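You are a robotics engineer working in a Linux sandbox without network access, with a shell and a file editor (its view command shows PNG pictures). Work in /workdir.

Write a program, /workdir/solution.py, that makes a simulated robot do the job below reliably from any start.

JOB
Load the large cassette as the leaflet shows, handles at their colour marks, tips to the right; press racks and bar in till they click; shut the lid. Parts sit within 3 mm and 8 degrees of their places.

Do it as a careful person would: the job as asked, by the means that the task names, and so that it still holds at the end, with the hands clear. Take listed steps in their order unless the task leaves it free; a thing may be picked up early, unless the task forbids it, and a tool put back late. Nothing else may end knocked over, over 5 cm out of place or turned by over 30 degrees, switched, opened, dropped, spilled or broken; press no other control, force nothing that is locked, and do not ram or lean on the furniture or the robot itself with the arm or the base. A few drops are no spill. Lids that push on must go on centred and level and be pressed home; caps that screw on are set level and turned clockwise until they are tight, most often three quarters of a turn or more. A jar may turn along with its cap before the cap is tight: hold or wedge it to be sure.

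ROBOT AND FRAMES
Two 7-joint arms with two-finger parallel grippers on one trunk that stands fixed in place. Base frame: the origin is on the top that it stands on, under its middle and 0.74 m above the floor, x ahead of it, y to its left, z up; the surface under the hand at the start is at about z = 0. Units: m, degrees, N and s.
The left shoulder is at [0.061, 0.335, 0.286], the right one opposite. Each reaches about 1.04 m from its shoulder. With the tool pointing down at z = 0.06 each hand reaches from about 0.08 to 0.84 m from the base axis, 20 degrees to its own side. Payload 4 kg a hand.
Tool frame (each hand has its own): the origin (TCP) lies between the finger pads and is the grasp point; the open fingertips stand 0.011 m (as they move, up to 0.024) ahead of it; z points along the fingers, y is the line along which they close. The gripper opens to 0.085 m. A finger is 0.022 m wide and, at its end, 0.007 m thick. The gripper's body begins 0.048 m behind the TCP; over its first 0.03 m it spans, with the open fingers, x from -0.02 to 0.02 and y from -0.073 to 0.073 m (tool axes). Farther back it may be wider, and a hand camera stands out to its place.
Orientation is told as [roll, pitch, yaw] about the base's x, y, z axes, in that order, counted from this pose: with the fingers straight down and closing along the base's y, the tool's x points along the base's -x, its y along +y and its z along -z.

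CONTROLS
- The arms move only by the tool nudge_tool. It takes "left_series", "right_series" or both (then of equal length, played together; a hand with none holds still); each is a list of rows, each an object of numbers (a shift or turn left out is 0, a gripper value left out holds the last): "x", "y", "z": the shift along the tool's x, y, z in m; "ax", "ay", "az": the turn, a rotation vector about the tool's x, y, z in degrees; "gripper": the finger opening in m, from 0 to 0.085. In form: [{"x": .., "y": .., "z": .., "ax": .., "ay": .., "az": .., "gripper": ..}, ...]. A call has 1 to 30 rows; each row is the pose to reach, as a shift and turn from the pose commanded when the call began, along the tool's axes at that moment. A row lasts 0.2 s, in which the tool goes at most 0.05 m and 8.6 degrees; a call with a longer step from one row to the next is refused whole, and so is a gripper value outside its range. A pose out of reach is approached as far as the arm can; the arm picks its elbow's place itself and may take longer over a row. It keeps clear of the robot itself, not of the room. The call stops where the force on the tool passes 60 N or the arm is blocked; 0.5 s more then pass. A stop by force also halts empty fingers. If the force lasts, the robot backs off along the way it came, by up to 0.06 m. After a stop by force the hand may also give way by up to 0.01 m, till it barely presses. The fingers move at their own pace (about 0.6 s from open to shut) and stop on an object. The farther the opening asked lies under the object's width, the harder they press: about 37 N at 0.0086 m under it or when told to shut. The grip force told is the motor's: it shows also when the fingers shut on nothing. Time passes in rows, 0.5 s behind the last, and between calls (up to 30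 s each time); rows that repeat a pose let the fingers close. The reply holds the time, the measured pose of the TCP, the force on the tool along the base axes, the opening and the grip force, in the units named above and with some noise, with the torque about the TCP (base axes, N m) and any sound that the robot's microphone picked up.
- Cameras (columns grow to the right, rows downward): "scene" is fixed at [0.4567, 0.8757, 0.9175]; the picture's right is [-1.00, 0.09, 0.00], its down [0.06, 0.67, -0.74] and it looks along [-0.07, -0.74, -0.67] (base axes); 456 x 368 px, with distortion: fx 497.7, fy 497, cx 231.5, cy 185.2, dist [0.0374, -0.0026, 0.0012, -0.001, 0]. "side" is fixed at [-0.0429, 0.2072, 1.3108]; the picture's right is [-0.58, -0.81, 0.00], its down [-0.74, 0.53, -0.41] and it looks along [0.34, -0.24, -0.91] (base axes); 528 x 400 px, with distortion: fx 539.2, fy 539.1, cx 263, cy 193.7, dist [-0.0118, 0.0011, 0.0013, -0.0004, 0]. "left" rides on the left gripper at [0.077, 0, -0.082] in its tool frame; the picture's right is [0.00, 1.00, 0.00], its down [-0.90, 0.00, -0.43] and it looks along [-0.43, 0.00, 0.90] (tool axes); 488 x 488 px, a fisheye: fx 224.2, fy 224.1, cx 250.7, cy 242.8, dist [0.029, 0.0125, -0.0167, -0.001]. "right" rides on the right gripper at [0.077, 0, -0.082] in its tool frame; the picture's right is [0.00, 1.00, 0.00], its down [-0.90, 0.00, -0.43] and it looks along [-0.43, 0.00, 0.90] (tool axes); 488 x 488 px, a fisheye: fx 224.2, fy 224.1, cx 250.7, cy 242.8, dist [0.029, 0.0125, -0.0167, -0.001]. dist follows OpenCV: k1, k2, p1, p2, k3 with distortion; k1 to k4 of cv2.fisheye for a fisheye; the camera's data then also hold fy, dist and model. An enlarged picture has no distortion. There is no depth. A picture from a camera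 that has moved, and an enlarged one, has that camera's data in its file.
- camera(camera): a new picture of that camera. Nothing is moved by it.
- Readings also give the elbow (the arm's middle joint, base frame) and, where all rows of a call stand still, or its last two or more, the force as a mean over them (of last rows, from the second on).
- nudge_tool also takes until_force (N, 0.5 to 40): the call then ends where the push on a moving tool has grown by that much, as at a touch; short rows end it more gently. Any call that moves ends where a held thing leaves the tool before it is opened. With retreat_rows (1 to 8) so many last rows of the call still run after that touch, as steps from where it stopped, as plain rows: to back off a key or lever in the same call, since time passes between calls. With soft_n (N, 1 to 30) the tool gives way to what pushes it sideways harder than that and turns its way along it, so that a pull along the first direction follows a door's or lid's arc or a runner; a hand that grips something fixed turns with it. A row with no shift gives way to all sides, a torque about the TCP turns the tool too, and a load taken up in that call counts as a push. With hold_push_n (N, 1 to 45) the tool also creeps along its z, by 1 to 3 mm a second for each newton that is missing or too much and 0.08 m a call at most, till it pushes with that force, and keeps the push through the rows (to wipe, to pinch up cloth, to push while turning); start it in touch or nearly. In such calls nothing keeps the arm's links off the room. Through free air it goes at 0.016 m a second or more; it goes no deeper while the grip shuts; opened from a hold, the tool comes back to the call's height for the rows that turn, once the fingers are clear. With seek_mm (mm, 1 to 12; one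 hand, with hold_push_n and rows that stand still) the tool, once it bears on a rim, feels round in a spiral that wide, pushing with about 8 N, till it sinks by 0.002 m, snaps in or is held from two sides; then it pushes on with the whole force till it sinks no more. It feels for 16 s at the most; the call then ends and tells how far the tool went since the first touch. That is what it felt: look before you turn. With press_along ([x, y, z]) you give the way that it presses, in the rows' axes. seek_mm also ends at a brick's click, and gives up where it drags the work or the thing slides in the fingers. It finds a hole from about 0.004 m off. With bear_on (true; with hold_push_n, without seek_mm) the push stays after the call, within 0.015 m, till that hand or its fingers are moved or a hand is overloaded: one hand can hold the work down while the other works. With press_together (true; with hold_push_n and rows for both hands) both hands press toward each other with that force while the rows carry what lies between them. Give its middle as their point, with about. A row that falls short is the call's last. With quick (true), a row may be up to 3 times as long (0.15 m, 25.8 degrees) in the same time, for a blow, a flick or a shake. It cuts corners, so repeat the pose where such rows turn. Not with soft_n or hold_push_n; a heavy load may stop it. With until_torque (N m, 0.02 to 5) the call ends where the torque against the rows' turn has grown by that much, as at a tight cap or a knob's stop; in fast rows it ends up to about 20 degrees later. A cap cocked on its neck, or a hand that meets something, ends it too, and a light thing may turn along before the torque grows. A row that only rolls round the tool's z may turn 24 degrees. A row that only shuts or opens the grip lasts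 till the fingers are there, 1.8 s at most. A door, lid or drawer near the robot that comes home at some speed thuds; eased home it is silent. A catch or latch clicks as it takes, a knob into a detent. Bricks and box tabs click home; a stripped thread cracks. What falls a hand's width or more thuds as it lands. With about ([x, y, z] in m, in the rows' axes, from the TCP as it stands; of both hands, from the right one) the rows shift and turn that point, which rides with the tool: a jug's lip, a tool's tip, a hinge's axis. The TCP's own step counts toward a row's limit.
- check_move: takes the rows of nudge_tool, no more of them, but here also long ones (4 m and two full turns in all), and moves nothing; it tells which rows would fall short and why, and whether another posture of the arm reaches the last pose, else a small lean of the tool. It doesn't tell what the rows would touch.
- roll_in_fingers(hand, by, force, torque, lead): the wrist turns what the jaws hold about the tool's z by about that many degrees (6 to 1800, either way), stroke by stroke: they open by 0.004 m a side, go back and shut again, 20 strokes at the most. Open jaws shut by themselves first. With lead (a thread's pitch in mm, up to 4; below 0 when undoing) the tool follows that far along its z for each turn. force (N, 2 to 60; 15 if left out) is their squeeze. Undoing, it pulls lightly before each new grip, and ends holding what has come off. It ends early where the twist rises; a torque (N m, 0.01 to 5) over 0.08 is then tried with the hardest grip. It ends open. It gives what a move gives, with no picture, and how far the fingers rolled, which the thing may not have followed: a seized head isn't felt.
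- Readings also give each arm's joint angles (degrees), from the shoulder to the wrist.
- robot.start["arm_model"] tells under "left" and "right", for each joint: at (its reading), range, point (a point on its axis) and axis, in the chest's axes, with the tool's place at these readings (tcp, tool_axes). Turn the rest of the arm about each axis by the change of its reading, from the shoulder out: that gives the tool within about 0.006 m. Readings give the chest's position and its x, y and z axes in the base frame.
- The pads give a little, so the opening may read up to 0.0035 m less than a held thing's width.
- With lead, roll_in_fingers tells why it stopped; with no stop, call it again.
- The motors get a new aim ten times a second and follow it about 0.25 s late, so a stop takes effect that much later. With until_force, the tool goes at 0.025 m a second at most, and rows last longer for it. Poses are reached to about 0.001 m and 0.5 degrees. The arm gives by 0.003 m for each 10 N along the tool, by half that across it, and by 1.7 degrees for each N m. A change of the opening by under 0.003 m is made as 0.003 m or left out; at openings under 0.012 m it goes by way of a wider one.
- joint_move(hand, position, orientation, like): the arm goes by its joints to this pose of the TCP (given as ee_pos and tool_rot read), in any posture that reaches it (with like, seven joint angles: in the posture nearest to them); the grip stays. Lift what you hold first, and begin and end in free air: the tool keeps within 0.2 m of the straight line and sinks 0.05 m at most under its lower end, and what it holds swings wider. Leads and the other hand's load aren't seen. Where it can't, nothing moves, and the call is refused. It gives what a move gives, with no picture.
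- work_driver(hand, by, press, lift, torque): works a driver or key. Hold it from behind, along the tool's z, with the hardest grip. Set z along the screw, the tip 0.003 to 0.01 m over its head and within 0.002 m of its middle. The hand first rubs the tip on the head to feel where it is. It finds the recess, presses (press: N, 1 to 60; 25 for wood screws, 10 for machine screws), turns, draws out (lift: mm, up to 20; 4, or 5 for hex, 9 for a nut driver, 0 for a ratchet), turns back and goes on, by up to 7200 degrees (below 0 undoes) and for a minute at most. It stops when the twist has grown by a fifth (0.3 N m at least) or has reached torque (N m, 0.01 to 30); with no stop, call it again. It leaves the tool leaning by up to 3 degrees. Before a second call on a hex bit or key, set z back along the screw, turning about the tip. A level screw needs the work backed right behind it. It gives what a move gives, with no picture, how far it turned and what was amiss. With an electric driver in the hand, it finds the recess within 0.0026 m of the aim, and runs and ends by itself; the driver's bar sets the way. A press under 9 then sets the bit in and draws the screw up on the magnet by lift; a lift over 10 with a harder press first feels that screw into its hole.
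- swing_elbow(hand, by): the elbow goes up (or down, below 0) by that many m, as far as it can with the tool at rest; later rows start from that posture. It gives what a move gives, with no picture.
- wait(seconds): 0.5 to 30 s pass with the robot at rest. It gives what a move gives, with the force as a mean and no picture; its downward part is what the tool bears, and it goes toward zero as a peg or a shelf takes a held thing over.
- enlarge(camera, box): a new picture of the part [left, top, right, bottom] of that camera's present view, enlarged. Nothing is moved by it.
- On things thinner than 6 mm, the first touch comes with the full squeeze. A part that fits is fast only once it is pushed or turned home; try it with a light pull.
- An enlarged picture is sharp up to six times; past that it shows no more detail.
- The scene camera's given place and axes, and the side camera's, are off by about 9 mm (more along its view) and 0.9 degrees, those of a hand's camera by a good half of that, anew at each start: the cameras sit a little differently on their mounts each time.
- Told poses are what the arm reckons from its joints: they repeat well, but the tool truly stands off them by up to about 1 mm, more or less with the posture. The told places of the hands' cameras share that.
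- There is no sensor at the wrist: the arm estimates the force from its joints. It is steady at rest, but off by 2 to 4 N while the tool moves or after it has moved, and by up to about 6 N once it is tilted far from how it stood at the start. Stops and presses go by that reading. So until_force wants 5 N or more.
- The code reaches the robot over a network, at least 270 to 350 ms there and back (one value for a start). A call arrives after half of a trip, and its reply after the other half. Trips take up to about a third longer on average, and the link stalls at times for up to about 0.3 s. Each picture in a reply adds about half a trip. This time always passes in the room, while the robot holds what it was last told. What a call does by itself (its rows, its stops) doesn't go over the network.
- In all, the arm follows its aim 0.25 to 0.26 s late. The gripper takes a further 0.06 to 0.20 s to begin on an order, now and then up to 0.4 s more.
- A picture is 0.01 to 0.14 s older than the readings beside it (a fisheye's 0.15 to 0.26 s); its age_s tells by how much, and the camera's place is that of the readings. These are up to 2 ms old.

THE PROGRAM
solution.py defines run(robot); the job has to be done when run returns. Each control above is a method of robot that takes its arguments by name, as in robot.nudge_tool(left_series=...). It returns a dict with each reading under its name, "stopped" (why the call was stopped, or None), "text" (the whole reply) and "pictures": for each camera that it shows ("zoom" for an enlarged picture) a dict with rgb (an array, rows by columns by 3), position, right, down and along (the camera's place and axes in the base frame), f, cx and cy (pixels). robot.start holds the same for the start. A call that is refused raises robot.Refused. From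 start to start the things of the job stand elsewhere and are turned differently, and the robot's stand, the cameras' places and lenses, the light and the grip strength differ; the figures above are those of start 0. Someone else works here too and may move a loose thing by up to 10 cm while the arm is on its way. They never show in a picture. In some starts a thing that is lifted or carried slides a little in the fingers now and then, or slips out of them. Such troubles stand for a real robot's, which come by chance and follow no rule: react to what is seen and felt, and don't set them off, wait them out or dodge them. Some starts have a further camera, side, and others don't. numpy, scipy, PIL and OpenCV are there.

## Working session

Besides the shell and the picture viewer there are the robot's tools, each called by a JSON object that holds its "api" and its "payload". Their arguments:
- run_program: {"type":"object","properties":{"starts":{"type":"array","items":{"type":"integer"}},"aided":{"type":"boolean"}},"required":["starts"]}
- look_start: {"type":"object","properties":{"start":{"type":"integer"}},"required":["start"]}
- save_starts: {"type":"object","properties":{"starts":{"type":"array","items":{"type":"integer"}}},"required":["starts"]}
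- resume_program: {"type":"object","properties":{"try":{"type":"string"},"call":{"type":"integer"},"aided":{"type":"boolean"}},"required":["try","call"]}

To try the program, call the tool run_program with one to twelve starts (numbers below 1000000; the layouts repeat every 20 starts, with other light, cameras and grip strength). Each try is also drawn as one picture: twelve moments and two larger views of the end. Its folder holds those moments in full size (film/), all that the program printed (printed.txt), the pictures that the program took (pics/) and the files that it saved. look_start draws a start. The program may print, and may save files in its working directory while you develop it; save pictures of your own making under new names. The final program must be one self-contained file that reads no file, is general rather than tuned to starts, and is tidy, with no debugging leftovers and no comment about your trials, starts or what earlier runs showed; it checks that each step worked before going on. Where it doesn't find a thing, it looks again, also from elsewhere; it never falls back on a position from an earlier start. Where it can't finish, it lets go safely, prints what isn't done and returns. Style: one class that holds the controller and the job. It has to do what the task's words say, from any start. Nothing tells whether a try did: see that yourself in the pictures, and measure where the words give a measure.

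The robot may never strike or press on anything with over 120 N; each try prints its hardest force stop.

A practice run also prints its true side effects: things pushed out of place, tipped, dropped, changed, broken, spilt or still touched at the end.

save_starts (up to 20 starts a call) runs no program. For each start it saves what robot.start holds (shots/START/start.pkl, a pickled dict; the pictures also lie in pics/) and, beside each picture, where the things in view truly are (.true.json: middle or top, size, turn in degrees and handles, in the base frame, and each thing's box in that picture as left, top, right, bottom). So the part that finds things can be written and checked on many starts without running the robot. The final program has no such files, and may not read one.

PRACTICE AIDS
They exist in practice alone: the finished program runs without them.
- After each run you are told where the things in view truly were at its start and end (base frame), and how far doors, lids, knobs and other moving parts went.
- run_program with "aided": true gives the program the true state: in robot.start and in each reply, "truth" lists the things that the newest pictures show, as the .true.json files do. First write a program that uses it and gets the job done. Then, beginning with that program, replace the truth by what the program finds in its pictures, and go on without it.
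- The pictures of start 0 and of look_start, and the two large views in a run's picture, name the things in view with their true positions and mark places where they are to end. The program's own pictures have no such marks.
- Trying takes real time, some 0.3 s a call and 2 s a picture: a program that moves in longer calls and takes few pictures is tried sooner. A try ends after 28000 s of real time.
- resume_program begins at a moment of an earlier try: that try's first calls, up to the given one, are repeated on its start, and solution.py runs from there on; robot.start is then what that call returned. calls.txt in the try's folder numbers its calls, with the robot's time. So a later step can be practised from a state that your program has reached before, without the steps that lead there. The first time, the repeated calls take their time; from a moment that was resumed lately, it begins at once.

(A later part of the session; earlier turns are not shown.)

```bash
cd /workdir; cat src/e_plan.py src/f_do.py
```

```text
    # ------------------------------------------------------------------ choosing how to handle a part

    def seats(self, part):
        """The poses, in the cassette's frame, in which a part is in its place."""
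        if part.shape is HANDLE:
            return frame([(HANDLE_X, ROWS[self.marks.index(part.colour)], HANDLE_Z)])
        sides = [0]
        if part.shape is RACK:
            sides = [side for side in (-RACK_X, RACK_X) if not any(
                rack.done and rack is not part and rack.seat[0, 3] * side > 0
                for rack in self.racks)]
        return np.array([frame((side, 0, part.seat_height), yaw * Z)
                         for side in sides for yaw in (-90, 90)])

    def is_due(self, part):
        """Whether all that belongs under a part is in its place."""
        return all(other.done for other in self.parts if other.seat_height < part.seat_height)

    def side_grasps(self, part):
        """Tool poses in a part's frame that take it across from above, their costs and its width."""
        roll = self.attitude(part, part.pose)
        width, height = 2 * abs(about(X, roll)[1:3, 1:3]) @ part.shape.half[1:]
        if part.shape is HANDLE:
            middle, places, leans = 0.01, np.r_[-0.054, -0.015:0.021:0.005], np.arange(-28, 29, 7)
        else:
            middle, places, leans = 0, np.linspace(-0.05, 0.05, 5), [0]
        place, lean, pitch, flip = grid(places, leans, np.arange(-40, 41, 10), (0, 180)).T
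        depth = 0.0075 if roll else min(height - 0.0005 * (part.shape is BAR), 0.0105)
        tips = (max(height / 2 - depth, 0.0015 - part.pose[2, 3])
                + FINGER_HALF_WIDTH * np.sin(np.radians(abs(pitch))))
        grasps = (about(X, lean - roll) @ frame(np.outer(middle + place, X) + np.outer(tips, Z))
                  @ about(Y, pitch) @ about(Z, flip) @ DOWN @ frame(-self.fingertip(width) * Z))
        # The camera should see a good length of the part, from the fingers to its end.
        eyes, side = grasps @ self.mount, np.sign(grasps[:, 0, 0])
        near, far = (unit(np.outer(x, X) - eyes[:, :3, 3])
                     for x in (middle + place + 0.015 * side, part.shape.half[0] * side))
        unseen = ((18 - np.degrees(length(far - near))).clip(0) / 4) ** 2
        unseen += 3 * ((far * eyes[:, :3, 2]).sum(1) < 0.66)
        off_centre = abs(place) / (0.025 if part.shape is HANDLE else 0.015)
        costs = (pitch / 20) ** 2 + (lean / 25) ** 2 + off_centre + unseen
        return grasps, costs + self.repeats(part, grasps), width

    @staticmethod
    def repeats(part, grasps):
        """What grasps cost for being like those that have been tried on a part already."""
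        return 2 * sum(length(grasps[:, :3, 0] - tried[:3, 0]) < 0.3
                       for tried in part.tried_grasps) ** 2

    def tooth_grasps(self, roll):
        """Tool poses in the frame of a rack that lies on its side, that take it by a tooth."""
        place, lean = grid((0, -0.025, 0.025), (10, 5, 0)).T
        corner = frame(np.outer(place, X) + 0.0037 * Z)
        return (corner @ about(X, -roll) @ about(Z, roll) @ DOWN @ about(Y, -lean)
                @ frame((FINGER_HALF_WIDTH, 0, -self.fingertip(TOOTH))),
                abs(place) / 0.01 + (10 - lean) / 10)

    def pick_stages(self, part, poses, opening):
        balls, solids = self.hand_balls(opening), self.solids(without=part)
        return [(poses, balls, solids), (poses @ frame(-APPROACH * Z), balls, solids)]

    def put_stages(self, part, poses, opening):
        balls, solids = self.hand_balls(opening), self.solids(without=part)
        return [(poses, balls, solids), (frame(APPROACH * Z) @ poses, balls, solids)]

    def plan(self, part):
        """The easiest way on with a part: to its seat, or else to a free spot on the table.

        A plan has the grasp, the finger openings, and either the seat or the roll at which to
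        set the part down and the grasp that is to follow.
        """
        roll = self.attitude(part, part.pose)
        grasps, costs, width = self.side_grasps(part)
        leeway = 0.003 if self.in_tray(part) else 0.0055
        grip = dict(width=width, opening=width + 2 * leeway, squeeze=0.0, seat=None)
        picks = self.burden(self.pick_stages(part, part.pose @ grasps, grip["opening"]))
        index = (costs + picks).argmin()
        plans = [SimpleNamespace(**grip, cost=(costs + picks)[index] + DETOUR * (1 + part.detours),
                                 grasp=grasps[index], roll=roll, then=None)]
        if roll == 0 and self.is_due(part):
            seats = self.seats(part)
            if part.shape is HANDLE:
                seats = seats @ about(X, np.arange(-14, 15, 7))
            which, how = grid(range(len(seats)), range(len(grasps))).astype(int).T
            puts = self.put_stages(part, self.cassette @ seats[which] @ grasps[how], width + 0.005)
            costs = costs[how] + 10 * abs(seats[which, 2, 1])
            index, cost = self.easiest(costs + picks[how], puts)
            plans.append(SimpleNamespace(**grip | dict(seat=seats[which[index]]), cost=cost,
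                                         grasp=grasps[how[index]], roll=0, then=None))
            # On the bare table the fingers cannot lean to the side.
            index, cost = self.easiest(costs + 1000 * abs(grasps[how, 2, 1]), puts)
            plans[0].then, plans[0].cost = grasps[how[index]], plans[0].cost + cost
        elif part.shape is RACK and abs(roll) == 90:
            grasps, costs = self.tooth_grasps(roll)
            index, cost = self.easiest(costs + self.repeats(part, grasps),
                                       self.pick_stages(part, part.pose @ grasps, 0.018))
            plans[0].then = about(X, roll) @ grasps[0]
            plans.append(SimpleNamespace(width=TOOTH, opening=0.018, squeeze=0.008, seat=None,
                                         cost=cost, grasp=grasps[index], roll=roll / 5, then=None))
        elif roll:
            plans[0].roll = roll - np.copysign(50, roll)
        return min(plans, key=lambda plan: plan.cost)

    def free_spot(self, part):
        """A pose on the table where the held part can be set down and taken up again."""
        plan = part.plan
        spots = grid(np.arange(0.16, 0.7, 0.035), np.arange(-0.7, 0.35, 0.035), [0],
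                     np.arange(0, 360, 15))
        levels = frame(spots[:, :3], spots[:, 3:] * Z)
        ends = 0.103 if part.shape is HANDLE else part.shape.half[0]
        spine = moved(levels, np.outer(np.linspace(-ends, ends, 7), X) + 0.008 * Z)
        space = np.minimum(self.room_distance(spine),
                           self.distance(spine, self.solids(without=part)[1:])).min(1)
        levels, space = levels[space > 0.025], space[space > 0.025]
        if not len(levels):
            raise RuntimeError("no free spot on the table")
        rolled = about(X, plan.roll)
        poses = levels @ frame(abs(rolled[2, :3]) @ part.shape.half * Z) @ rolled
        then = DOWN @ frame(-0.02 * Z) if plan.then is None else plan.then
        stages = (self.pick_stages(part, poses @ self.grasp, plan.opening)
                  + self.pick_stages(part, frame(0.01 * Z) @ levels @ then, 0.025))
        costs = 2 * length(poses[:, :3, 3] - self.tool[:3, 3]) + 60 * (0.06 - space).clip(0)
        return poses[self.easiest(costs, stages)[0]]

    # ------------------------------------------------------------------ handling a part

    def holds(self):
        return self.reading["right_grip_width"] > self.opening + 0.003

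    def close_on(self, part, goal, width, squeeze=0.0):
        """Go in to a pose, feeling for the last of the way, and shut the fingers on a part."""
        self.glide(goal @ frame(-0.03 * Z), step=0.015)
        self.feel(goal, 9)
        if length(offset(goal, self.tool)[:3]) > 0.004:
            raise RuntimeError(f"the fingers met something by the {part.name}")
        self.set_fingers(squeeze)
        if abs(self.reading["right_grip_width"] + 0.0004 - width) > 0.0024:
            raise RuntimeError(f"the fingers missed the {part.name}")

    def pick(self, part):
        """Take a part as planned, after a last look at it, and lift it."""
        plan = part.plan
        self.travel(part.pose @ plan.grasp @ frame(-APPROACH * Z))
        self.set_fingers(plan.opening)
        view = self.look(self.points_round(part, 0.02))
        pose, overlap, _ = self.fit(part, part.pose, [view], self.level_slack(part.pose), 0.008)
        change = offset(part.pose, pose)
        if overlap < 0.55 or length(change[:3]) > 0.008 or length(change[3:]) > 6:
            raise RuntimeError(f"the {part.name} is no longer where it was")
        part.pose, goal = pose, pose @ plan.grasp
        self.close_on(part, goal, plan.width, plan.squeeze)
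        self.held, self.grasp, part.seat, part.presses = part, plan.grasp, None, 0
        lifted = frame(0.012 * Z) @ goal
        self.glide(lifted, lifted @ frame(-0.04 * Z), step=0.01)
        self.check_grasp()

    def check_grasp(self):
        """Look how the held part sits in the fingers now; returns the view.

        Its tilt and its depth in the fingers stay as they were, unless it has clearly slipped.
        """
        part = self.held
        view = self.look(moved(self.tool, grid((-0.04, 0.11), (-0.08, 0.08), (0, 0.06))))
        if not self.holds():
            raise RuntimeError(f"the {part.name} has slipped out")
        if part.colour == "black":
            return view  # It does not stand out from the hand and its shadow.
        axes = abs(self.grasp[:3, :3])
        slack = np.r_[axes @ (0.005, 0.001, 0.002), axes @ (0.7, 4, 0.7)]
        slide = 0.07 * (1 - axes[0, 1])
        pose, overlap, _ = self.fit(part, part.pose, [view], slack, slide)
        change = offset(part.pose, pose)
        if abs(change[2]) < 0.003 and abs(change[4]) < 3:
            slack[[2, 4]] *= 0.01
            pose, overlap, _ = self.fit(part, part.pose, [view], slack, slide)
        if overlap > 0.65:
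            part.pose, self.grasp = pose, inverse(pose) @ view.told @ inverse(self.mount)
        return view

    def let_go(self, opening):
        """Open the fingers a little and draw them back along themselves."""
        self.set_fingers(opening)
        self.held = None
        self.glide(self.tool @ frame(-0.02 * Z), step=0.005)
        self.glide(self.tool @ frame(-0.03 * Z))

    def set_aside(self):
        """Set the held part down on a free spot of the table, rolled as planned."""
        part, plan = self.held, self.held.plan
        spot = self.free_spot(part)
        self.travel(frame(APPROACH * Z) @ spot @ self.grasp)
        self.check_grasp()
        self.glide(frame(0.015 * Z) @ spot @ self.grasp, step=0.015)
        self.feel(spot @ self.grasp, 7)
        self.let_go(plan.opening)
        part.detours += plan.then is not None
        lying = about(X, 90 * round(plan.roll / 90))
        part.pose = frame((*spot[:2, 3], abs(lying[2, :3]) @ part.shape.half),
                          bearing(spot[:3, 0]) * Z) @ lying

    def insert(self):
        """Bring the held part to its seat, measuring both on the way, and press it home."""
        part, plan = self.held, self.held.plan

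        def above_seat(height, across=0.0, along=0.0, tilt=0.0):
            return (self.cassette @ frame((0, across, height)) @ plan.seat
                    @ frame(along * X, tilt * Y) @ self.grasp)

        aside = 0.0
        if part.shape is HANDLE:
            # Its mark, which has the same colour, must not show right behind the handle.
            jaws = (plan.seat @ self.grasp)[:3, 1]
            parallax = (APPROACH + HANDLE_Z - FLOOR) * jaws[2] / jaws[1]
            aside = np.copysign(max(0.022 - abs(parallax), 0), parallax - 0.001)
        self.travel(above_seat(APPROACH, aside))
        self.clicked = False
        if not self.track_cassette([self.check_grasp()], (self.cassette @ plan.seat)[:3, 0]):
            raise RuntimeError("the cassette is no longer where it was")
        balls = self.hand_balls(plan.width)
        gaps = self.distance(moved(above_seat(0), balls[:, :3]), self.solids(without=part))
        if (gaps - balls[:, 3]).min() < -0.004:
            raise RuntimeError(f"the {part.name} has slid too far in the fingers")
        self.glide(above_seat(0.04), above_seat(0.02), step=0.01)
        if part.shape is not HANDLE:
            # It only just fits between two stops: one end goes in first and finds its stop.
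            stops = 0.0106 if part.shape is BAR else 0.005
            self.glide(above_seat(0.02, 0, -0.0035, 4.5), above_seat(stops + 0.0015, 0, -0.0035, 4.5),
                       above_seat(stops + 0.0015, 0, 0.003, 4.5),
                       above_seat(stops - 0.0025, 0, 0.0027), step=0.002)
            self.grasp = frame(0.0027 * X) @ self.grasp
        idle_force, self.tray_in_doubt = self.force[2], True
        self.feel(above_seat(-0.0005), 8)
        if self.tool[2, 3] - above_seat(0)[2, 3] > 0.005:
            raise RuntimeError(f"the {part.name} does not go in")
        if part.shape is not HANDLE:
            self.press(idle_force)
            part.done = self.clicked
        part.pose, part.seat = self.cassette @ plan.seat, plan.seat
        self.let_go(plan.width + 0.005)

    def press_on(self, spots, solids):
        """Press with the shut fingertips on the handiest of some spots; True if it clicked.

        A spot is a level frame. The hand leans only about its y axis, so as not to tip a rack.
        """
        spot, lean, yaw = grid(range(len(spots)), np.arange(-40, 41, 10), (0, 90, 180, 270)).T
        turns = about(Y, lean) @ about(Z, yaw) @ DOWN
        edges = np.sign(turns[:, 2, :2].round(3)) * (FINGER_HALF_WIDTH - 0.001, 0.006)
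        poses = (spots[spot.astype(int)] @ turns
                 @ frame(np.c_[edges, np.full(len(edges), -self.fingertip(0))]))
        above = frame(0.003 * Z) @ poses
        best, _ = self.easiest((lean / 15) ** 2, [(above, self.hand_balls(0), solids)])
        self.set_fingers(0)
        self.travel(frame(0.03 * Z) @ poses[best])
        idle_force, self.clicked = self.force[2], False
        self.feel(frame(-0.004 * Z) @ poses[best], 6)
        self.press(idle_force)
        self.glide(frame(0.04 * Z) @ self.tool)
        return self.clicked

    def slide_along(self, part, distance):
        """Shift an instrument along the notches in which it lies."""
        grasps, costs, width = self.side_grasps(part)
        opening, shift = width + 0.006, frame(distance * part.pose[:3, 0])
        stages = [stage for pose in (part.pose, shift @ part.pose)
                  for stage in self.pick_stages(part, pose @ grasps, opening)]
        grasp = grasps[self.easiest(costs, stages)[0]]
        part.tried_grasps.append(grasp)
        self.travel(part.pose @ grasp @ frame(-APPROACH * Z))
        self.set_fingers(opening)
        self.tray_in_doubt = True
        self.close_on(part, part.pose @ grasp, width)
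        start, lift = self.tool, frame(0.0015 * Z)
        self.glide(lift @ start, shift @ lift @ start, shift @ start, step=0.003)
        part.pose = shift @ part.pose
        self.let_go(width + 0.005)

    def seat_error(self, part):
        """How far a part, as last measured, lies along a seat from its middle; else infinity."""
        for seat in self.seats(part):
            error = offset(self.cassette @ seat, part.pose)
            if (abs(error[0]) < 0.02 and length(error[1:3]) < 0.003 and length(error[4:]) < 4
                    and self.attitude(part, part.pose) == 0):
                part.seat = seat
                return error[0]
        return np.inf

    def review(self):
        """Look into the cassette and note which of the instruments in it are in their places."""
        views = self.find_cassette()
        for part in self.instruments:
            if part.seat is not None and not self.bar.done:
                limit = 0.0022 if part.done else 0.0016
                part.done = self.measure(part, views) and abs(self.seat_error(part)) < limit
        self.tray_in_doubt = False

    def advance(self, part):
        """Take a part, however it lies, one step nearer to its place."""
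        self.find(part)
        error = self.seat_error(part) if self.is_due(part) else np.inf
        if part.shape is HANDLE and abs(error) < 0.0012:
            part.done = True
        elif part.shape is HANDLE and np.isfinite(error):
            self.slide_along(part, -error)
        elif abs(error) < 0.002 and part.presses < 2:
            part.presses += 1
            self.tray_in_doubt = True
            part.done = self.press_on(part.pose @ frame([part.shape.half * Z]), self.solids(part))
        else:
            part.plan = self.plan(part)
            part.tried_grasps.append(part.plan.grasp)
            self.pick(part)
            if part.plan.seat is None:
                self.set_aside()
            else:
                self.insert()

    def back_off(self):
        """After a setback: note whether a part is still held, and draw the hand back."""
        self.tray_in_doubt = True
        if self.held and not self.holds():
            last = self.held.pose
            self.held.pose = frame((*last[:2, 3], 0.01), bearing(last[:3, 0]) * Z)
            self.held = None
        if not self.held and self.holds():
            self.set_fingers(min(self.reading["right_grip_width"] + 0.006, WIDE_OPEN))
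        if self.tool[2, 3] < 0.12:
            away = 0.01 * (self.tool[2, :3] if self.held else -Z)
            self.nudge([np.r_[count * away, 0, 0, 0] for count in range(1, 6)])
```

```bash
cd /workdir; cat src/g_job.py; cat dev/t_final.py; cat dev/mk.sh
```

```text
    # ------------------------------------------------------------------ the lid

    def find_lid(self):
        """Measure how far the lid is open by its tab; returns the tab's pose."""
        tab = self.new_part("tab", "teal", TAB, 0)
        angles = np.arange(0, LID_OPEN + 9, 2)
        poses = self.lid_pose(angles) @ frame(-0.1905 * Y)
        views = []
        for distance in (0.2, 0.3, 0.3):
            points = moved(self.lid_pose(self.lid_angle), grid((-0.04, 0.04), (-0.19, -0.21), [0]))
            self.go_see(points, distance, views)
            views.append(self.look(None if views else points))
            view = views[-1]
            layer = self.layer(tab, poses[0], view)
            best = np.argmax([self.overlap(tab, pose, *layer)[0] for pose in poses])
            pose, overlap, _ = self.fit(tab, poses[best], [view], (0.004, 0.001, 0.004, 1, 1, 1))
            if overlap > 0.6:
                hinged = moved(inverse(self.lid_pose(0)), [pose[:3, 3]])[0]
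                self.lid_angle = np.degrees(np.arctan2(hinged[2], -hinged[1]))
                return pose
        raise RuntimeError("the lid's tab is not to be seen")

    def swing_lid(self):
        """Pinch the tab by its sides and lead the lid down along its arc."""
        shares = np.linspace(0, 1, 26)
        lids = self.lid_pose(self.lid_angle + shares * (5 - self.lid_angle))
        first, last, flip = grid(np.arange(-40, 61, 10), np.arange(-50, 41, 10), (-90, 90)).T
        leans = first + np.outer(shares, last - first)
        turns = (self.cassette * (1, 1, 1, 0) + np.diag([0, 0, 0, 1])) @ about(X, leans)
        pinch = frame(-0.004 * Y + 0.0175 * Z) @ about(Z, flip) @ DOWN
        paths = frame(moved(lids, [-0.196 * Y])) @ turns @ pinch
        balls, solids = self.hand_balls(0.05), self.solids(lid=False)
        stages = [(paths[0] @ frame(-0.04 * Z), balls, solids)]
        stages += [(poses, balls, solids + [box(lid, (0, -0.092, 0), (0.102, 0.09, 0.001))])
                   for poses, lid in zip(paths[::5], lids[::5])]
        twists = self.twist(paths)
        costs = (first / 30) ** 2 + (last / 30) ** 2 + 50 * (abs(np.diff(twists, axis=0)).max(0) > 90)
        path = paths[:, self.easiest(costs, stages)[0]]
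        self.set_fingers(0.064)
        self.travel(path[0] @ frame(-0.04 * Z))
        if self.feel(path[0], 8):
            raise RuntimeError("the fingers met something")
        self.set_fingers(0.035)
        if not self.holds():
            raise RuntimeError("the fingers missed the tab")
        self.follow(path[1:])
        self.lid_angle, self.clicked = 3, False
        self.set_fingers(0.064)
        self.glide(self.tool @ frame(-0.05 * Z))
        self.latched = self.clicked

    def shut_lid(self):
        """Take the lid one step nearer to being shut; True once it is seen to be."""
        if self.lid_angle > 60:
            self.find_cassette()
        tab = self.find_lid()
        if self.lid_angle > 12:
            self.swing_lid()
        elif not self.latched:
            spots = frame(moved(tab, [(0, 0.02, 0.002)]), np.outer(np.arange(0, 180, 15), Z))
            self.latched = self.press_on(spots, self.solids(lid=False))
        else:
            return True
        return False

    # ------------------------------------------------------------------ the job

    def get_ready(self):
        self.park_left_arm()
        self.go_home()
        self.survey()
        self.calibrate()
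        return True

    def load(self, count):
        """Take the next step in loading the cassette; True once so many parts are in place."""
        if self.reading["right_joint angles"][5] < 0:
            self.go_home()
        if self.tray_in_doubt:
            self.review()
        elif self.held:
            self.set_aside()
        else:
            # The end rows come first, since there the hand must lean over the next row.
            by_colour = {part.colour: part for part in self.instruments}
            order = [by_colour[self.marks[row]] for row in (0, 5, 4, 3, 2, 1)]
            waiting = [part for part in self.racks + order + [self.bar] if not part.done]
            astray = [part for part in waiting if self.in_tray(part)]
            self.advance(max(astray, key=lambda part: part.pose[2, 3], default=waiting[0]))
        return sum(part.done for part in self.parts) >= count

    def attempt(self, step, *arguments):
        """Take a step and return its result; if it goes wrong, back off."""
        try:
            return step(*arguments)
        except Exception as setback:
            print(f"Setback: {setback}")
            self.back_off()
            return False

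    def persist(self, step, *arguments):
        """Repeat a step until it has reached its goal; False if it never does."""
        return any(self.attempt(step, *arguments) for _ in range(ATTEMPTS))

    def drop_off(self):
        """Lower the held part onto whatever is beneath it, and let go of it."""
        for _ in range(6):
            if self.feel(frame(-0.08 * Z) @ self.tool, 7):
                break
        self.let_go(self.held.plan.opening)

    def withdraw(self):
        """Leave the hand empty and clear of the work."""
        for step in (self.set_aside, self.drop_off):
            if self.held:
                self.attempt(step)
        self.attempt(self.rise)

    def do_job(self):
        """Load the cassette and shut it, or else tell what is left undone."""
        done = (self.persist(self.get_ready)
                and all(self.persist(self.load, count + 1) for count in range(len(self.parts)))
                and self.persist(self.shut_lid))
        self.withdraw()
        if done:
            print("The cassette is loaded and shut.")
        else:
            undone = [f"the {part.name} is not in place" for part in self.parts if not part.done]
            print("Not done:", "; ".join(undone + ["the lid is not latched"]) + ".")


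def run(robot):
    CassetteLoader(robot).do_job()
#!/bin/bash
# usage: mk.sh [tail]  -> builds dev/core.py and solution.py (with recorder)
cd /workdir
cat src/[a-y]_*.py > dev/core.py
cat dev/core.py dev/rec.py dev/${1:-t_job}.py > solution.py
python -m py_compile solution.py && wc -l dev/core.py
```

```bash
cd /workdir; cat src/c_see.py
```

```text
    # ------------------------------------------------------------------ pictures

    @staticmethod
    def told_eye(picture):
        eye = frame(picture["position"])
        axes = np.array([picture[axis] for axis in ("right", "down", "along")]).T
        eye[:3, :3] = Rotation.from_matrix(axes).as_matrix()
        return eye

    def fisheye_radius(self, angle):
        """Distance from a fisheye picture's centre, in focal lengths, of a ray (in radians)."""
        angle = np.minimum(angle, 1.3)
        return angle * np.polyval(np.r_[self.lens["dist"][::-1], 1], angle ** 2)

    def to_pixels(self, view, rays):
        aside = length(rays[..., :2])
        if view.fisheye:
            scale = self.fisheye_radius(np.arctan2(aside, rays[..., 2])) / np.maximum(aside, 1e-9)
        else:
            scale = 1 / np.maximum(rays[..., 2], 0.2 * aside + 1e-9)
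        return view.centre + view.focal * rays[..., :2] * scale[..., None]

    def eye(self, view):
        return view.told @ self.mount_error

    def project(self, view, points):
        return self.to_pixels(view, moved(inverse(self.eye(view)), points))

    def unproject(self, view, pixels, height):
        """Where the rays through pixels meet a level plane."""
        rays = (pixels - view.centre) / view.focal
        if view.fisheye:
            angles = np.linspace(0, 1.25, 200)
            rays = unit(rays) * np.tan(np.interp(length(rays), self.fisheye_radius(angles),
                                                 angles))[:, None]
        eye = self.eye(view)
        rays = np.c_[rays, np.ones(len(rays))] @ eye[:3, :3].T
        return eye[:3, 3] + rays * ((height - eye[2, 3]) / np.minimum(rays[:, 2], -0.05))[:, None]

    def pixel_size(self, view, point):
        """The length that one pixel spans at a point."""
        ray = moved(inverse(self.eye(view)), [point])[0]
        return max(length(ray) if view.fisheye else ray[2], 0.02) / view.focal

    def look(self, points=None):
        """A picture from the hand camera: its whole view, or enlarged to hold the points."""
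        if points is None:
            picture = self.robot.camera(camera="right")["pictures"]["right"]
        else:
            lens = SimpleNamespace(told=self.tool @ self.mount, fisheye=True, focal=self.lens["f"],
                                   centre=np.array([self.lens["cx"], self.lens["cy"]]))
            pixels = self.project(lens, points)
            pixels = lens.centre + (pixels - lens.centre).clip(-200, (200, 130))
            half = np.clip(np.ptp(pixels, axis=0).max() / 2 + 14, 45, 165)
            middle = ((pixels.min(0) + pixels.max(0)) / 2).clip(half + 20, 467 - half)
            frame_box = np.r_[middle - half, middle + half].round().astype(int).tolist()
            picture = self.robot.enlarge(camera="right", box=frame_box)["pictures"]["zoom"]
        return self.develop(picture)

    def develop(self, picture):
        """A picture at twice its size, with its colours named and what blocks it marked."""
        rgb = picture["rgb"].astype(np.float32) / 255
        if self.balance is None:
            hue, saturation, value = cv2.split(cv2.cvtColor(rgb, cv2.COLOR_RGB2HSV))
            table = (abs(hue - 140) < 60) & (abs(saturation - 0.2) < 0.14) & (value > 0.35)
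            self.balance = (TABLE_RGB / np.median(rgb[table], axis=0)).astype(np.float32)
        rgb = cv2.resize(cv2.GaussianBlur(rgb, (0, 0), 0.5) * self.balance, (976, 976),
                         interpolation=cv2.INTER_CUBIC).clip(0)
        zoom = 976 / len(picture["rgb"])
        view = SimpleNamespace(rgb=rgb, told=self.told_eye(picture), focal=zoom * picture["f"],
                               centre=zoom * (np.array([picture["cx"], picture["cy"]]) + 0.5) - 0.5,
                               fisheye=picture.get("model") == "fisheye")
        blind = np.ones(rgb.shape[:2], np.uint8)
        blind[3:-3, 3:-3] = 0
        if view.fisheye:
            blind[length(np.indices(blind.shape).T - view.centre[::-1]).T > 1.05 * view.focal] = 1
        balls = self.hand_balls(self.reading["right_grip_width"])
        rays = moved(inverse(self.mount @ self.mount_error), balls[:, :3])
        for ray, radius in zip(rays, 1.1 * balls[:, 3] + 0.0012):
            if ray[2] > 0.5 * radius:
                across = unit(np.cross(ray, X))
                rim = ray + radius * RING @ np.array([across, unit(np.cross(ray, across))])
                cv2.fillConvexPoly(blind, self.to_pixels(view, rim).astype(np.int32), 1)
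        view.blind = blind > 0
        hue, saturation, value = cv2.split(cv2.cvtColor(rgb, cv2.COLOR_RGB2HSV))
        value = value / np.percentile(value[~view.blind][::7], 75)
        view.masks = {name: (abs(wrap(hue - middle)) < 14) & (saturation > least) & (value > 0.15)
                      for name, (middle, least) in HUES.items()}
        view.masks["black"] = (value < 0.4) & (saturation < 0.3)
        view.table = (abs(hue - 150) < 14) & (abs(saturation - 0.17) < 0.06) & (value > 0.45)
        return view

    def cover(self, view, solids, extra=0.0):
        """The pixels that solids take up."""
        mask = np.zeros(view.blind.shape, np.uint8)
        for solid in solids:
            ends = corners(solid, extra)
            edges = np.linspace(ends[:, None], ends, 5).reshape(-1, 3)
            cv2.fillConvexPoly(mask, cv2.convexHull(self.project(view, edges).astype(np.int32)), 1)
        return mask > 0

    def colours(self, view, points):
        """The colours that a view shows at points."""
        pixels = self.project(view, points)
        return np.stack([sample(view.rgb[..., channel], pixels) for channel in range(3)], -1)

    def blocked(self, view):
        """The pixels where the hand or the lid hides the table."""
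        if self.cassette is None:
            return view.blind
        return view.blind | self.cover(view, [self.lid_solid()])

    def go_see(self, points, distance, away_from=()):
        """Bring the camera to where it sees all the points well from about that distance.

        It keeps to one side, across the points' length, of the places of the views away_from.
        """
        middle = points.mean(0)
        shifts = np.linspace(-0.6, 0.6, 7) * distance
        spots = grid(shifts, shifts, np.array([1, 1.2, 1.5, 1.9]) * distance, [0], [0],
                     np.arange(0, 360, 30))
        spots[:, :3] += middle
        poses = self.poses_at(spots)
        poses[:, :3, 3] -= poses[:, :3, :3] @ self.mount[:3, 3]
        eyes = spots[:, None, :3]
        rays = unit((points - eyes) @ poses[:, :3, :3])
        hidden = ((rays @ self.mount[:3, 2] < 0.66) | (-rays[..., 0] > 0.53 * rays[..., 2]))
        if self.cassette is not None:
            lid = self.lid_solid()
            near, far = moved(inverse(lid.pose), eyes), moved(inverse(lid.pose), points)
            crossing = far + (near - far) * (far[:, 2] / (far[:, 2] - near[..., 2]))[..., None]
            hidden |= (near[..., 2] * far[:, 2] < 0) & (abs(crossing) < lid.half + 0.008).all(-1)
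        costs = (20 * hidden.mean(1) + 3 * length(spots[:, :3] - middle) / distance
                 + 4 * length(spots[:, :2] - middle[:2]) / distance
                 + 2 * length(poses[:, :3, 3] - self.tool[:3, 3]) + (self.twist(poses) / 130) ** 4
                 + abs(self.twist(poses) - self.twist(self.tool)) / 150)
        across = np.linalg.svd((points - middle)[:, :2])[2][1]
        for view in away_from:
            costs += 10 * (abs((spots[:, :2] - view.told[:2, 3]) @ across) < 0.28 * distance)
        costs += 50 * (self.room_distance(poses[:, :3, 3]) < 0.03)
        stage = poses, self.laden_balls(), self.solids(without=self.held)
        self.travel(poses[self.easiest(costs, [stage], 0.015)[0]])

    # ------------------------------------------------------------------ finding the parts

    def silhouette(self, view, shape, pose):
        mask = np.zeros(view.blind.shape, np.uint8)
        pixels = np.rint(16 * self.project(view, moved(pose, shape.vertices))).astype(np.int32)
        for face in shape.faces:
            cv2.fillPoly(mask, [pixels[face]], 1, shift=4)
        if shape is HANDLE and (inverse(pose) @ self.eye(view))[0, 3] > shape.half[0]:
            mask[self.silhouette(view, COLLAR, pose) > 0] = 0
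        return mask

    def overlap(self, part, pose, view, mask, blocked):
        """How well a part covers the coloured pixels about it (0 to 1), and how much is in view."""
        outline = self.silhouette(view, part.shape, pose)
        left, top, width, height = cv2.boundingRect(outline)
        reach = int(min(0.006 / self.pixel_size(view, pose[:3, 3]), 60)) + 1
        window = np.s_[max(top - reach, 0):top + height + reach,
                       max(left - reach, 0):left + width + reach]
        inside, clear = outline[window] > 0, ~blocked[window]
        spill = (mask[window] & grown(inside, reach) & ~inside).sum()
        spill *= 0.4 if part.colour == "black" else 1
        spine = moved(pose, np.outer(np.linspace(-1, 1, 21), part.shape.half * X))
        return ((inside & mask[window]).sum() / max((inside & clear).sum() + spill, 1),
                1 - lookup(blocked, self.project(view, spine)).mean())

    def layer(self, part, pose, view):
        """A view, with the pixels that may show a part near a pose and those that tell nothing."""
        blocked = view.blind if part is self.held or part.shape is TAB else self.blocked(view)
        blocked = blocked | self.cover(view, self.lookalikes(part), 0.001)
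        mask = view.masks[part.colour]
        if part.colour == "black":
            # Slots and most shadows are as dark as the handle, but narrower.
            radius = 0.003 / self.pixel_size(view, pose[:3, 3])
            mask = mask & grown(~grown(~(mask | blocked), radius), radius)
        return view, mask & ~blocked, blocked

    def best_slide(self, part, pose, layers, slide):
        """The shift along a part, up to slide either way, that lays its length on its colour."""
        places, shifts = np.arange(-0.18, 0.18, 0.00025), np.linspace(-slide, slide, 81)
        rear, front = (end(part.shape.vertices[:, 0]) + shifts[:, None] for end in (min, max))
        scores = -abs(shifts)
        for view, _, blocked in layers:
            pixels = self.project(view, moved(pose, np.outer(places, X)))
            votes = (2.0 * lookup(view.masks[part.colour], pixels) - 1) * ~lookup(blocked, pixels)
            eye = (inverse(pose) @ self.eye(view))[:3, 3]
            slant = abs(places - eye[0]) * 0.004 / length(eye[1:])
            if part.shape is HANDLE:
                slant[(places > 0) & (places < eye[0])] *= -1  # The steel collar hides that end.
            covered = (places + slant > rear) & (places - slant < front)
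            scores += covered @ (votes * length(np.gradient(pixels, axis=0)))
        return shifts[scores.argmax()]

    def fit(self, part, guess, views, slack, slide=0.0):
        """Fit a part's outline to its colour in the views, from a guess.

        The guess may be off along the part by the length slide, and else by about slack (three
        shifts and three turns). Returns the pose, its overlap and the share of it in view.
        """
        layers = [self.layer(part, guess, view) for view in views]
        fields = []
        for view, mask, blocked in layers:
            outside, inside = (cv2.distanceTransform(side.astype(np.uint8), cv2.DIST_L2, 5)
                               for side in (~mask, mask | blocked))
            field = np.where(mask, 0.5 - inside, outside - 0.5).clip(-300, 300)
            fields.append(cv2.GaussianBlur(field, (0, 0), 1) * self.pixel_size(view, guess[:3, 3]))

        def misfit(change):
            trial, fringe = guess @ frame(change[:3], change[3:6]), change[6]
            return np.concatenate([sample(field, self.project(view, moved(trial, rim))) + fringe
                                   for view, field, rim in zip(views, fields, rims)])

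        if part.shape is HANDLE:
            # Its outline tells nothing of its roll, and less of its place along x than its ends do.
            slack = np.multiply(slack, (0.01, 1, 1, 0.01, 1, 1))
        step, pose = np.zeros(7), guess
        for noise in (0.004, 0.002, 0.001, 0.0005, 0.0003):
            if noise == 0.002:
                guess = guess @ frame((step[0] + self.best_slide(part, pose, layers, slide)) * X)
                step[0] = 0
                pose = guess @ frame(step[:3], step[3:6])
            rims = []
            for view, _, blocked in layers:
                outline = cv2.morphologyEx(self.silhouette(view, part.shape, pose),
                                           cv2.MORPH_GRADIENT, np.ones((3, 3))) > 0
                pixels = self.project(view, moved(pose, part.shape.rims))
                rims.append(part.shape.rims[lookup(outline & ~grown(blocked, 4), pixels)])
            step = settle(misfit, np.r_[slack, 0.0004], noise, step)
            pose = guess @ frame(step[:3], step[3:6])
        if part.shape is HANDLE:
            pose = pose @ frame(self.best_slide(part, pose, layers, 0.004) * X)
        overlaps, shares = np.array([self.overlap(part, pose, *layer) for layer in layers]).T
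        return pose, np.average(overlaps, weights=shares + 1e-6), shares.mean()

    def lookalikes(self, part):
        """What may be mistaken for a part, or hide it."""
        others = [self.bar] if part.shape is HANDLE else self.racks if part.shape is RACK else []
        solids = [solid for other in others if other is not part and other.pose is not None
                  and (part.shape is RACK or other.seat is not None)
                  for solid in self.part_solids(other)]
        if part.shape is HANDLE:
            row = ROWS[self.marks.index(part.colour)]
            solids.append(box(self.cassette, (MARK_X, row, FLOOR), (0.013, 0.008, 0.0005)))
        if part.colour == "black":
            solids += self.walls()
        return solids

    def blobs(self, view, mask, height, least, most):
        """Patches of a mask whose area lies between least and most, as points on a level plane."""
        count, labels, stats, middles = cv2.connectedComponentsWithStats(mask.astype(np.uint8))
        for label, middle in enumerate(self.unproject(view, middles[1:], height), 1):
            area = stats[label, cv2.CC_STAT_AREA] * self.pixel_size(view, middle) ** 2
            if least < area < most and length(middle[:2] - view.told[:2, 3]) < view.told[2, 3]:
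                yield self.unproject(view, np.argwhere(labels == label)[:, ::-1], height)

    def sightings(self, part, view):
        """Poses and overlaps of the things in a view that look like a part."""
        mask = view.masks[part.colour] & ~self.blocked(view)
        mask &= ~self.cover(view, self.lookalikes(part), 0.002)
        for points in self.blobs(view, mask, 0.012, 3e-4, 5e-3):
            spread, axes = np.linalg.eigh(np.cov(points[:, :2].T))
            width, extent = np.sqrt(12 * spread.clip(0))
            if extent > max(3 * width, 0.045) and extent < 0.24:
                guess = frame(points.mean(0), bearing(axes[:, 1]) * Z)
                slide = abs(part.shape.half[0] - extent / 2) + 0.004
                yield self.fit_loose(part, guess, [view], 0.012, slide)

    def fit_loose(self, part, guess, views, shift, slide):
        """Fit a part that may lie on any of its sides, and be off by about shift from a guess."""
        slack = (shift, shift, shift, 1, 4, 4)
        rolls = (0, 90, -90, 180)[:4 if part.shape is RACK else 2 if part.shape is BAR else 1]
        return max((self.fit(part, guess @ about(X, roll), views, slack, slide) for roll in rolls),
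                   key=lambda fitted: fitted[1])

    def spot(self, part, views):
        """Where in the views a part may lie: up to three poses, the likeliest first."""
        akin = [other.pose[:3, 3] for other in self.parts
                if other.shape is part.shape and other.pose is not None
                and (other is part or part.shape is HANDLE)]
        found = [(overlap * min(1, 0.3 + share), pose) for view in views
                 for pose, overlap, share in self.sightings(part, view)
                 if -0.02 < pose[2, 3] < 0.07 and overlap > 0.5]
        twins = [solid for rack in self.racks if rack.pose is not None and rack.seat is None
                 and part.shape is RACK and rack is not part for solid in self.part_solids(rack)]
        poses = []
        for _, pose in sorted(found, key=lambda entry: min(
                [length(entry[1][:3, 3] - spot) for spot in akin], default=0) - entry[0]):
            if part.shape is HANDLE and part.pose is not None and pose[:3, 0] @ part.pose[:3, 0] < 0:
                pose = pose @ about(Z, 180)
            if (all(length(pose[:2, 3] - other[:2, 3]) > 0.03 for other in poses)
                    and self.distance(pose[:3, 3], twins) > 0.025):
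                poses.append(pose)
        return poses[:3]

    @staticmethod
    def attitude(part, pose):
        """The quarter turn about its length in which a part lies; 0 is upright."""
        roll = 90 * round(roll_of(pose) / 90)
        return roll if part.shape is RACK else roll % 180 if part.shape is BAR else 0

    @staticmethod
    def level_slack(pose):
        """How far a part may be from a guess whose height and tilt are known."""
        upward = abs(pose[2, :3])
        return np.r_[0.006 * (1.001 - upward), 4 * (upward + 0.001)]

    def measure(self, part, views, search=False, least_share=0.3):
        """Refine a loose part's pose from close views; False if it isn't about there.

        A part that seems to lie level on the table, the rest or its seat is taken to do so.
        """
        pose, overlap, share = self.fit_loose(part, part.pose, views, 0.006, 0.012)
        for guess in self.spot(part, views)[:1] if search and overlap < 0.9 else ():
            rival = self.fit_loose(part, guess, views, 0.006, 0)
            near = length(rival[0][:2, 3] - pose[:2, 3]) < 0.05
            if rival[1] > overlap + 0.03 and (near or overlap < 0.7):
                pose, overlap, share = rival
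        level = about(Z, bearing(pose[:3, 0])) @ about(X, self.attitude(part, pose))
        heights = [abs(level[2, :3]) @ part.shape.half]
        if part.shape is HANDLE or self.in_tray(part):
            heights.append(part.seat_height)
        height = min(heights, key=lambda height: abs(height - pose[2, 3]))
        # In the tray, nothing but its seat can hold a part at about that height.
        tilt, loss = (0.14, 0.2) if self.in_tray(part) else (0.06, 0.06)
        sunken = moved(pose, part.shape.vertices)[:, 2].min() < -0.003
        if sunken or (abs(pose[2, 0]) < tilt and abs(height - pose[2, 3]) < 0.006):
            level[:3, 3] = *pose[:2, 3], height
            laid = self.fit(part, level, views, self.level_slack(level))
            if sunken or laid[1] > overlap - loss:
                pose, overlap, share = laid
        found = overlap > 0.62 and share > least_share
        if found:
            part.pose = pose @ about(X, -roll_of(pose) if part.shape is HANDLE else 0)
        return found

    def find_tip(self, part, views):
        """Turn an instrument's frame round if its steel tip shows at the other end."""
        contrasts = []
        for end in (1, -1):
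            strip = moved(part.pose, grid(end * np.arange(0.063, 0.083, 0.001),
                                          np.arange(-12, 13) * 0.0006, [0]))
            seen = []
            for view in views:
                colours = self.colours(view, strip).reshape(-1, 25, 3)
                ridge = np.minimum(length(colours[:, 7:18] - colours[:, :11]),
                                   length(colours[:, 7:18] - colours[:, 14:]))
                if lookup(self.blocked(view), self.project(view, strip)).mean() < 0.3:
                    seen.append(np.median(ridge.max(1)))
            contrasts.append(np.mean(seen or [0.065]))
        if contrasts[1] > max(1.5 * contrasts[0], 0.06):
            part.pose = part.pose @ about(Z, 180)

    # ------------------------------------------------------------------ finding the cassette

    def spot_cassette(self, views):
        """Find the row of colour marks, and with it the cassette and the marks' order."""
        marks = grid(MARK_X + np.array([-0.008, 0, 0.008]), ROWS, (-0.004, 0.004))
        marks = np.c_[marks[:, 0], marks[:, 1] + marks[:, 2], np.full(36, FLOOR)]
        gaps = grid([MARK_X], np.arange(-4, 5) * 0.025, [FLOOR])
        floor = grid(np.linspace(-0.05, 0.08, 6), ROWS, [FLOOR])
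        best = 0
        for view in views:
            spots = []
            for colour in HANDLE_COLOURS[1:]:
                for points in self.blobs(view, view.masks[colour] & ~view.blind, FLOOR, 1e-4, 3e-3):
                    points = points[::len(points) // 400 + 1]
                    crowd = np.exp(-(length(points[:, None] - points) / 0.012) ** 2).sum(1)
                    spots.append(points[crowd.argmax()])
            poses = [frame(first * (1, 1, 0), (bearing(second - first) - 90) * Z)
                     @ frame((-MARK_X, -row, 0))
                     for first, second in itertools.permutations(spots, 2)
                     if 0.04 < length(second - first) < 0.135 for row in ROWS[:4]]
            if not poses:
                continue
            poses = np.array(poses)
            masks = np.stack([view.masks[colour] & ~view.blind for colour in HANDLE_COLOURS], -1)
            shares = lookup(masks, self.project(view, moved(poses, marks)))
            shares = shares.reshape(-1, 3, 6, 2, 6).mean((1, 3))
            scores = (np.minimum(shares.max(1).sum(1), shares.max(2).sum(1))
                      - 3 * lookup(masks, self.project(view, moved(poses, gaps))).any(-1).mean(1)
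                      - 3 * lookup(view.table, self.project(view, moved(poses, floor))).mean(1))
            index = scores.argmax()
            if scores[index] > max(best, 3):
                best, self.cassette = scores[index], poses[index]
                order = max(itertools.permutations(range(6)),
                            key=lambda colours: shares[index, range(6), colours].sum())
                if not any(part.done for part in self.parts):
                    self.marks = tuple(HANDLE_COLOURS[colour] for colour in order)
        return best > 0

    def fit_cassette(self, views, calibrate=False):
        """Fit the cassette, and perhaps the camera's mount, to the edges of marks and slots.

        Returns the share of the edges in view that then show their contrast, in the worst view.
        """
        clutter = [solid for part in self.parts if part.pose is not None
                   for solid in self.part_solids(part)] + self.cassette_solids()[1:]
        slack = (0.01, 0.01, 5) + ((0.005, 0.005, 0.008, 0.7, 0.7, 0.7) if calibrate else ())
        cassette, mount_error, step = self.cassette, self.mount_error, np.zeros(len(slack))

        def misfit(change):
            self.cassette = cassette @ frame((change[0], change[1], 0), change[2] * Z)
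            if calibrate:
                self.mount_error = mount_error @ frame(change[3:6], change[6:])
            return np.concatenate([((self.project(view, moved(self.cassette, points)) - pixels)
                                    * normals).sum(1) for view, points, pixels, normals in found])

        hidden = [grown(view.blind, 6) | self.cover(view, clutter, 0.0005) for view in views]
        for reach in (0.016, 0.006, 0.002, 0.0012):
            points = moved(self.cassette, EDGES[:, :3])
            edges = [EDGES[~lookup(mask, self.project(view, points))]
                     for view, mask in zip(views, hidden)]
            found = [(view,) + self.find_edges(view, seen, reach)
                     for view, seen in zip(views, edges)]
            step = settle(misfit, slack, reach / 6, step)
            misfit(step)
        return min(map(self.sharp_share, views, edges))

    def sharp_share(self, view, edges):
        """The share of some edges of the cassette's floor that show where they are expected."""
        inner, outer = (self.colours(view, moved(self.cassette, edges[:, :3] + side * edges[:, 3:]))
                        for side in (-0.002, 0.002))
        contrast = np.where(edges[:, 0] < -0.065, length(outer - inner), (outer - inner).sum(1))
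        return (contrast > 0.12 * outer.sum(1)).sum() / max(len(edges), 60)

    def find_edges(self, view, edges, reach):
        """Seek edges of the cassette's floor: from afar by the marks' colours, else by contrast.

        Returns their points, their pixels, and normals that turn pixel differences into lengths.
        """
        offsets = np.linspace(-reach, reach, 25)
        points = moved(self.cassette, edges[:, None, :3] + offsets[:, None] * edges[:, None, 3:])
        tracks = self.project(view, points)
        on_mark = edges[:, :1] < -0.065
        if reach > 0.003:
            rows = abs(edges[:, 1:2] - ROWS).argmin(1)
            inside = np.array([lookup(view.masks[colour], tracks) & (colour != "black")
                               for colour in self.marks])[rows, range(len(edges))]
            strength = -np.gradient(1.0 * inside, axis=1) * on_mark
        else:
            slopes = np.gradient(self.colours(view, points), axis=1)
            strength = np.where(on_mark, length(slopes), slopes.sum(-1))
        strength = ndimage.gaussian_filter1d(strength, 1, axis=1)
        rows, peak = np.arange(len(edges)), strength[:, 1:-1].argmax(1) + 1
        before, top, after = (strength[rows, peak + shift] for shift in (-1, 0, 1))
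        fine = ((after - before) / np.maximum(2 * (2 * top - before - after), 1e-6)).clip(-1, 1)
        stride = (tracks[:, -1] - tracks[:, 0]) / 24
        along = self.project(view, moved(self.cassette, edges[:, :3]
                                         + 1e-4 * np.cross(edges[:, 3:], Z))) - tracks[:, 12]
        normals = along[:, ::-1] * (1, -1)
        normals *= (reach / 12 / ((normals * stride).sum(1) + 1e-12))[:, None]
        pixels = tracks[rows, peak] + fine[:, None] * stride
        return edges[top > 0, :3], pixels[top > 0], normals[top > 0]
```

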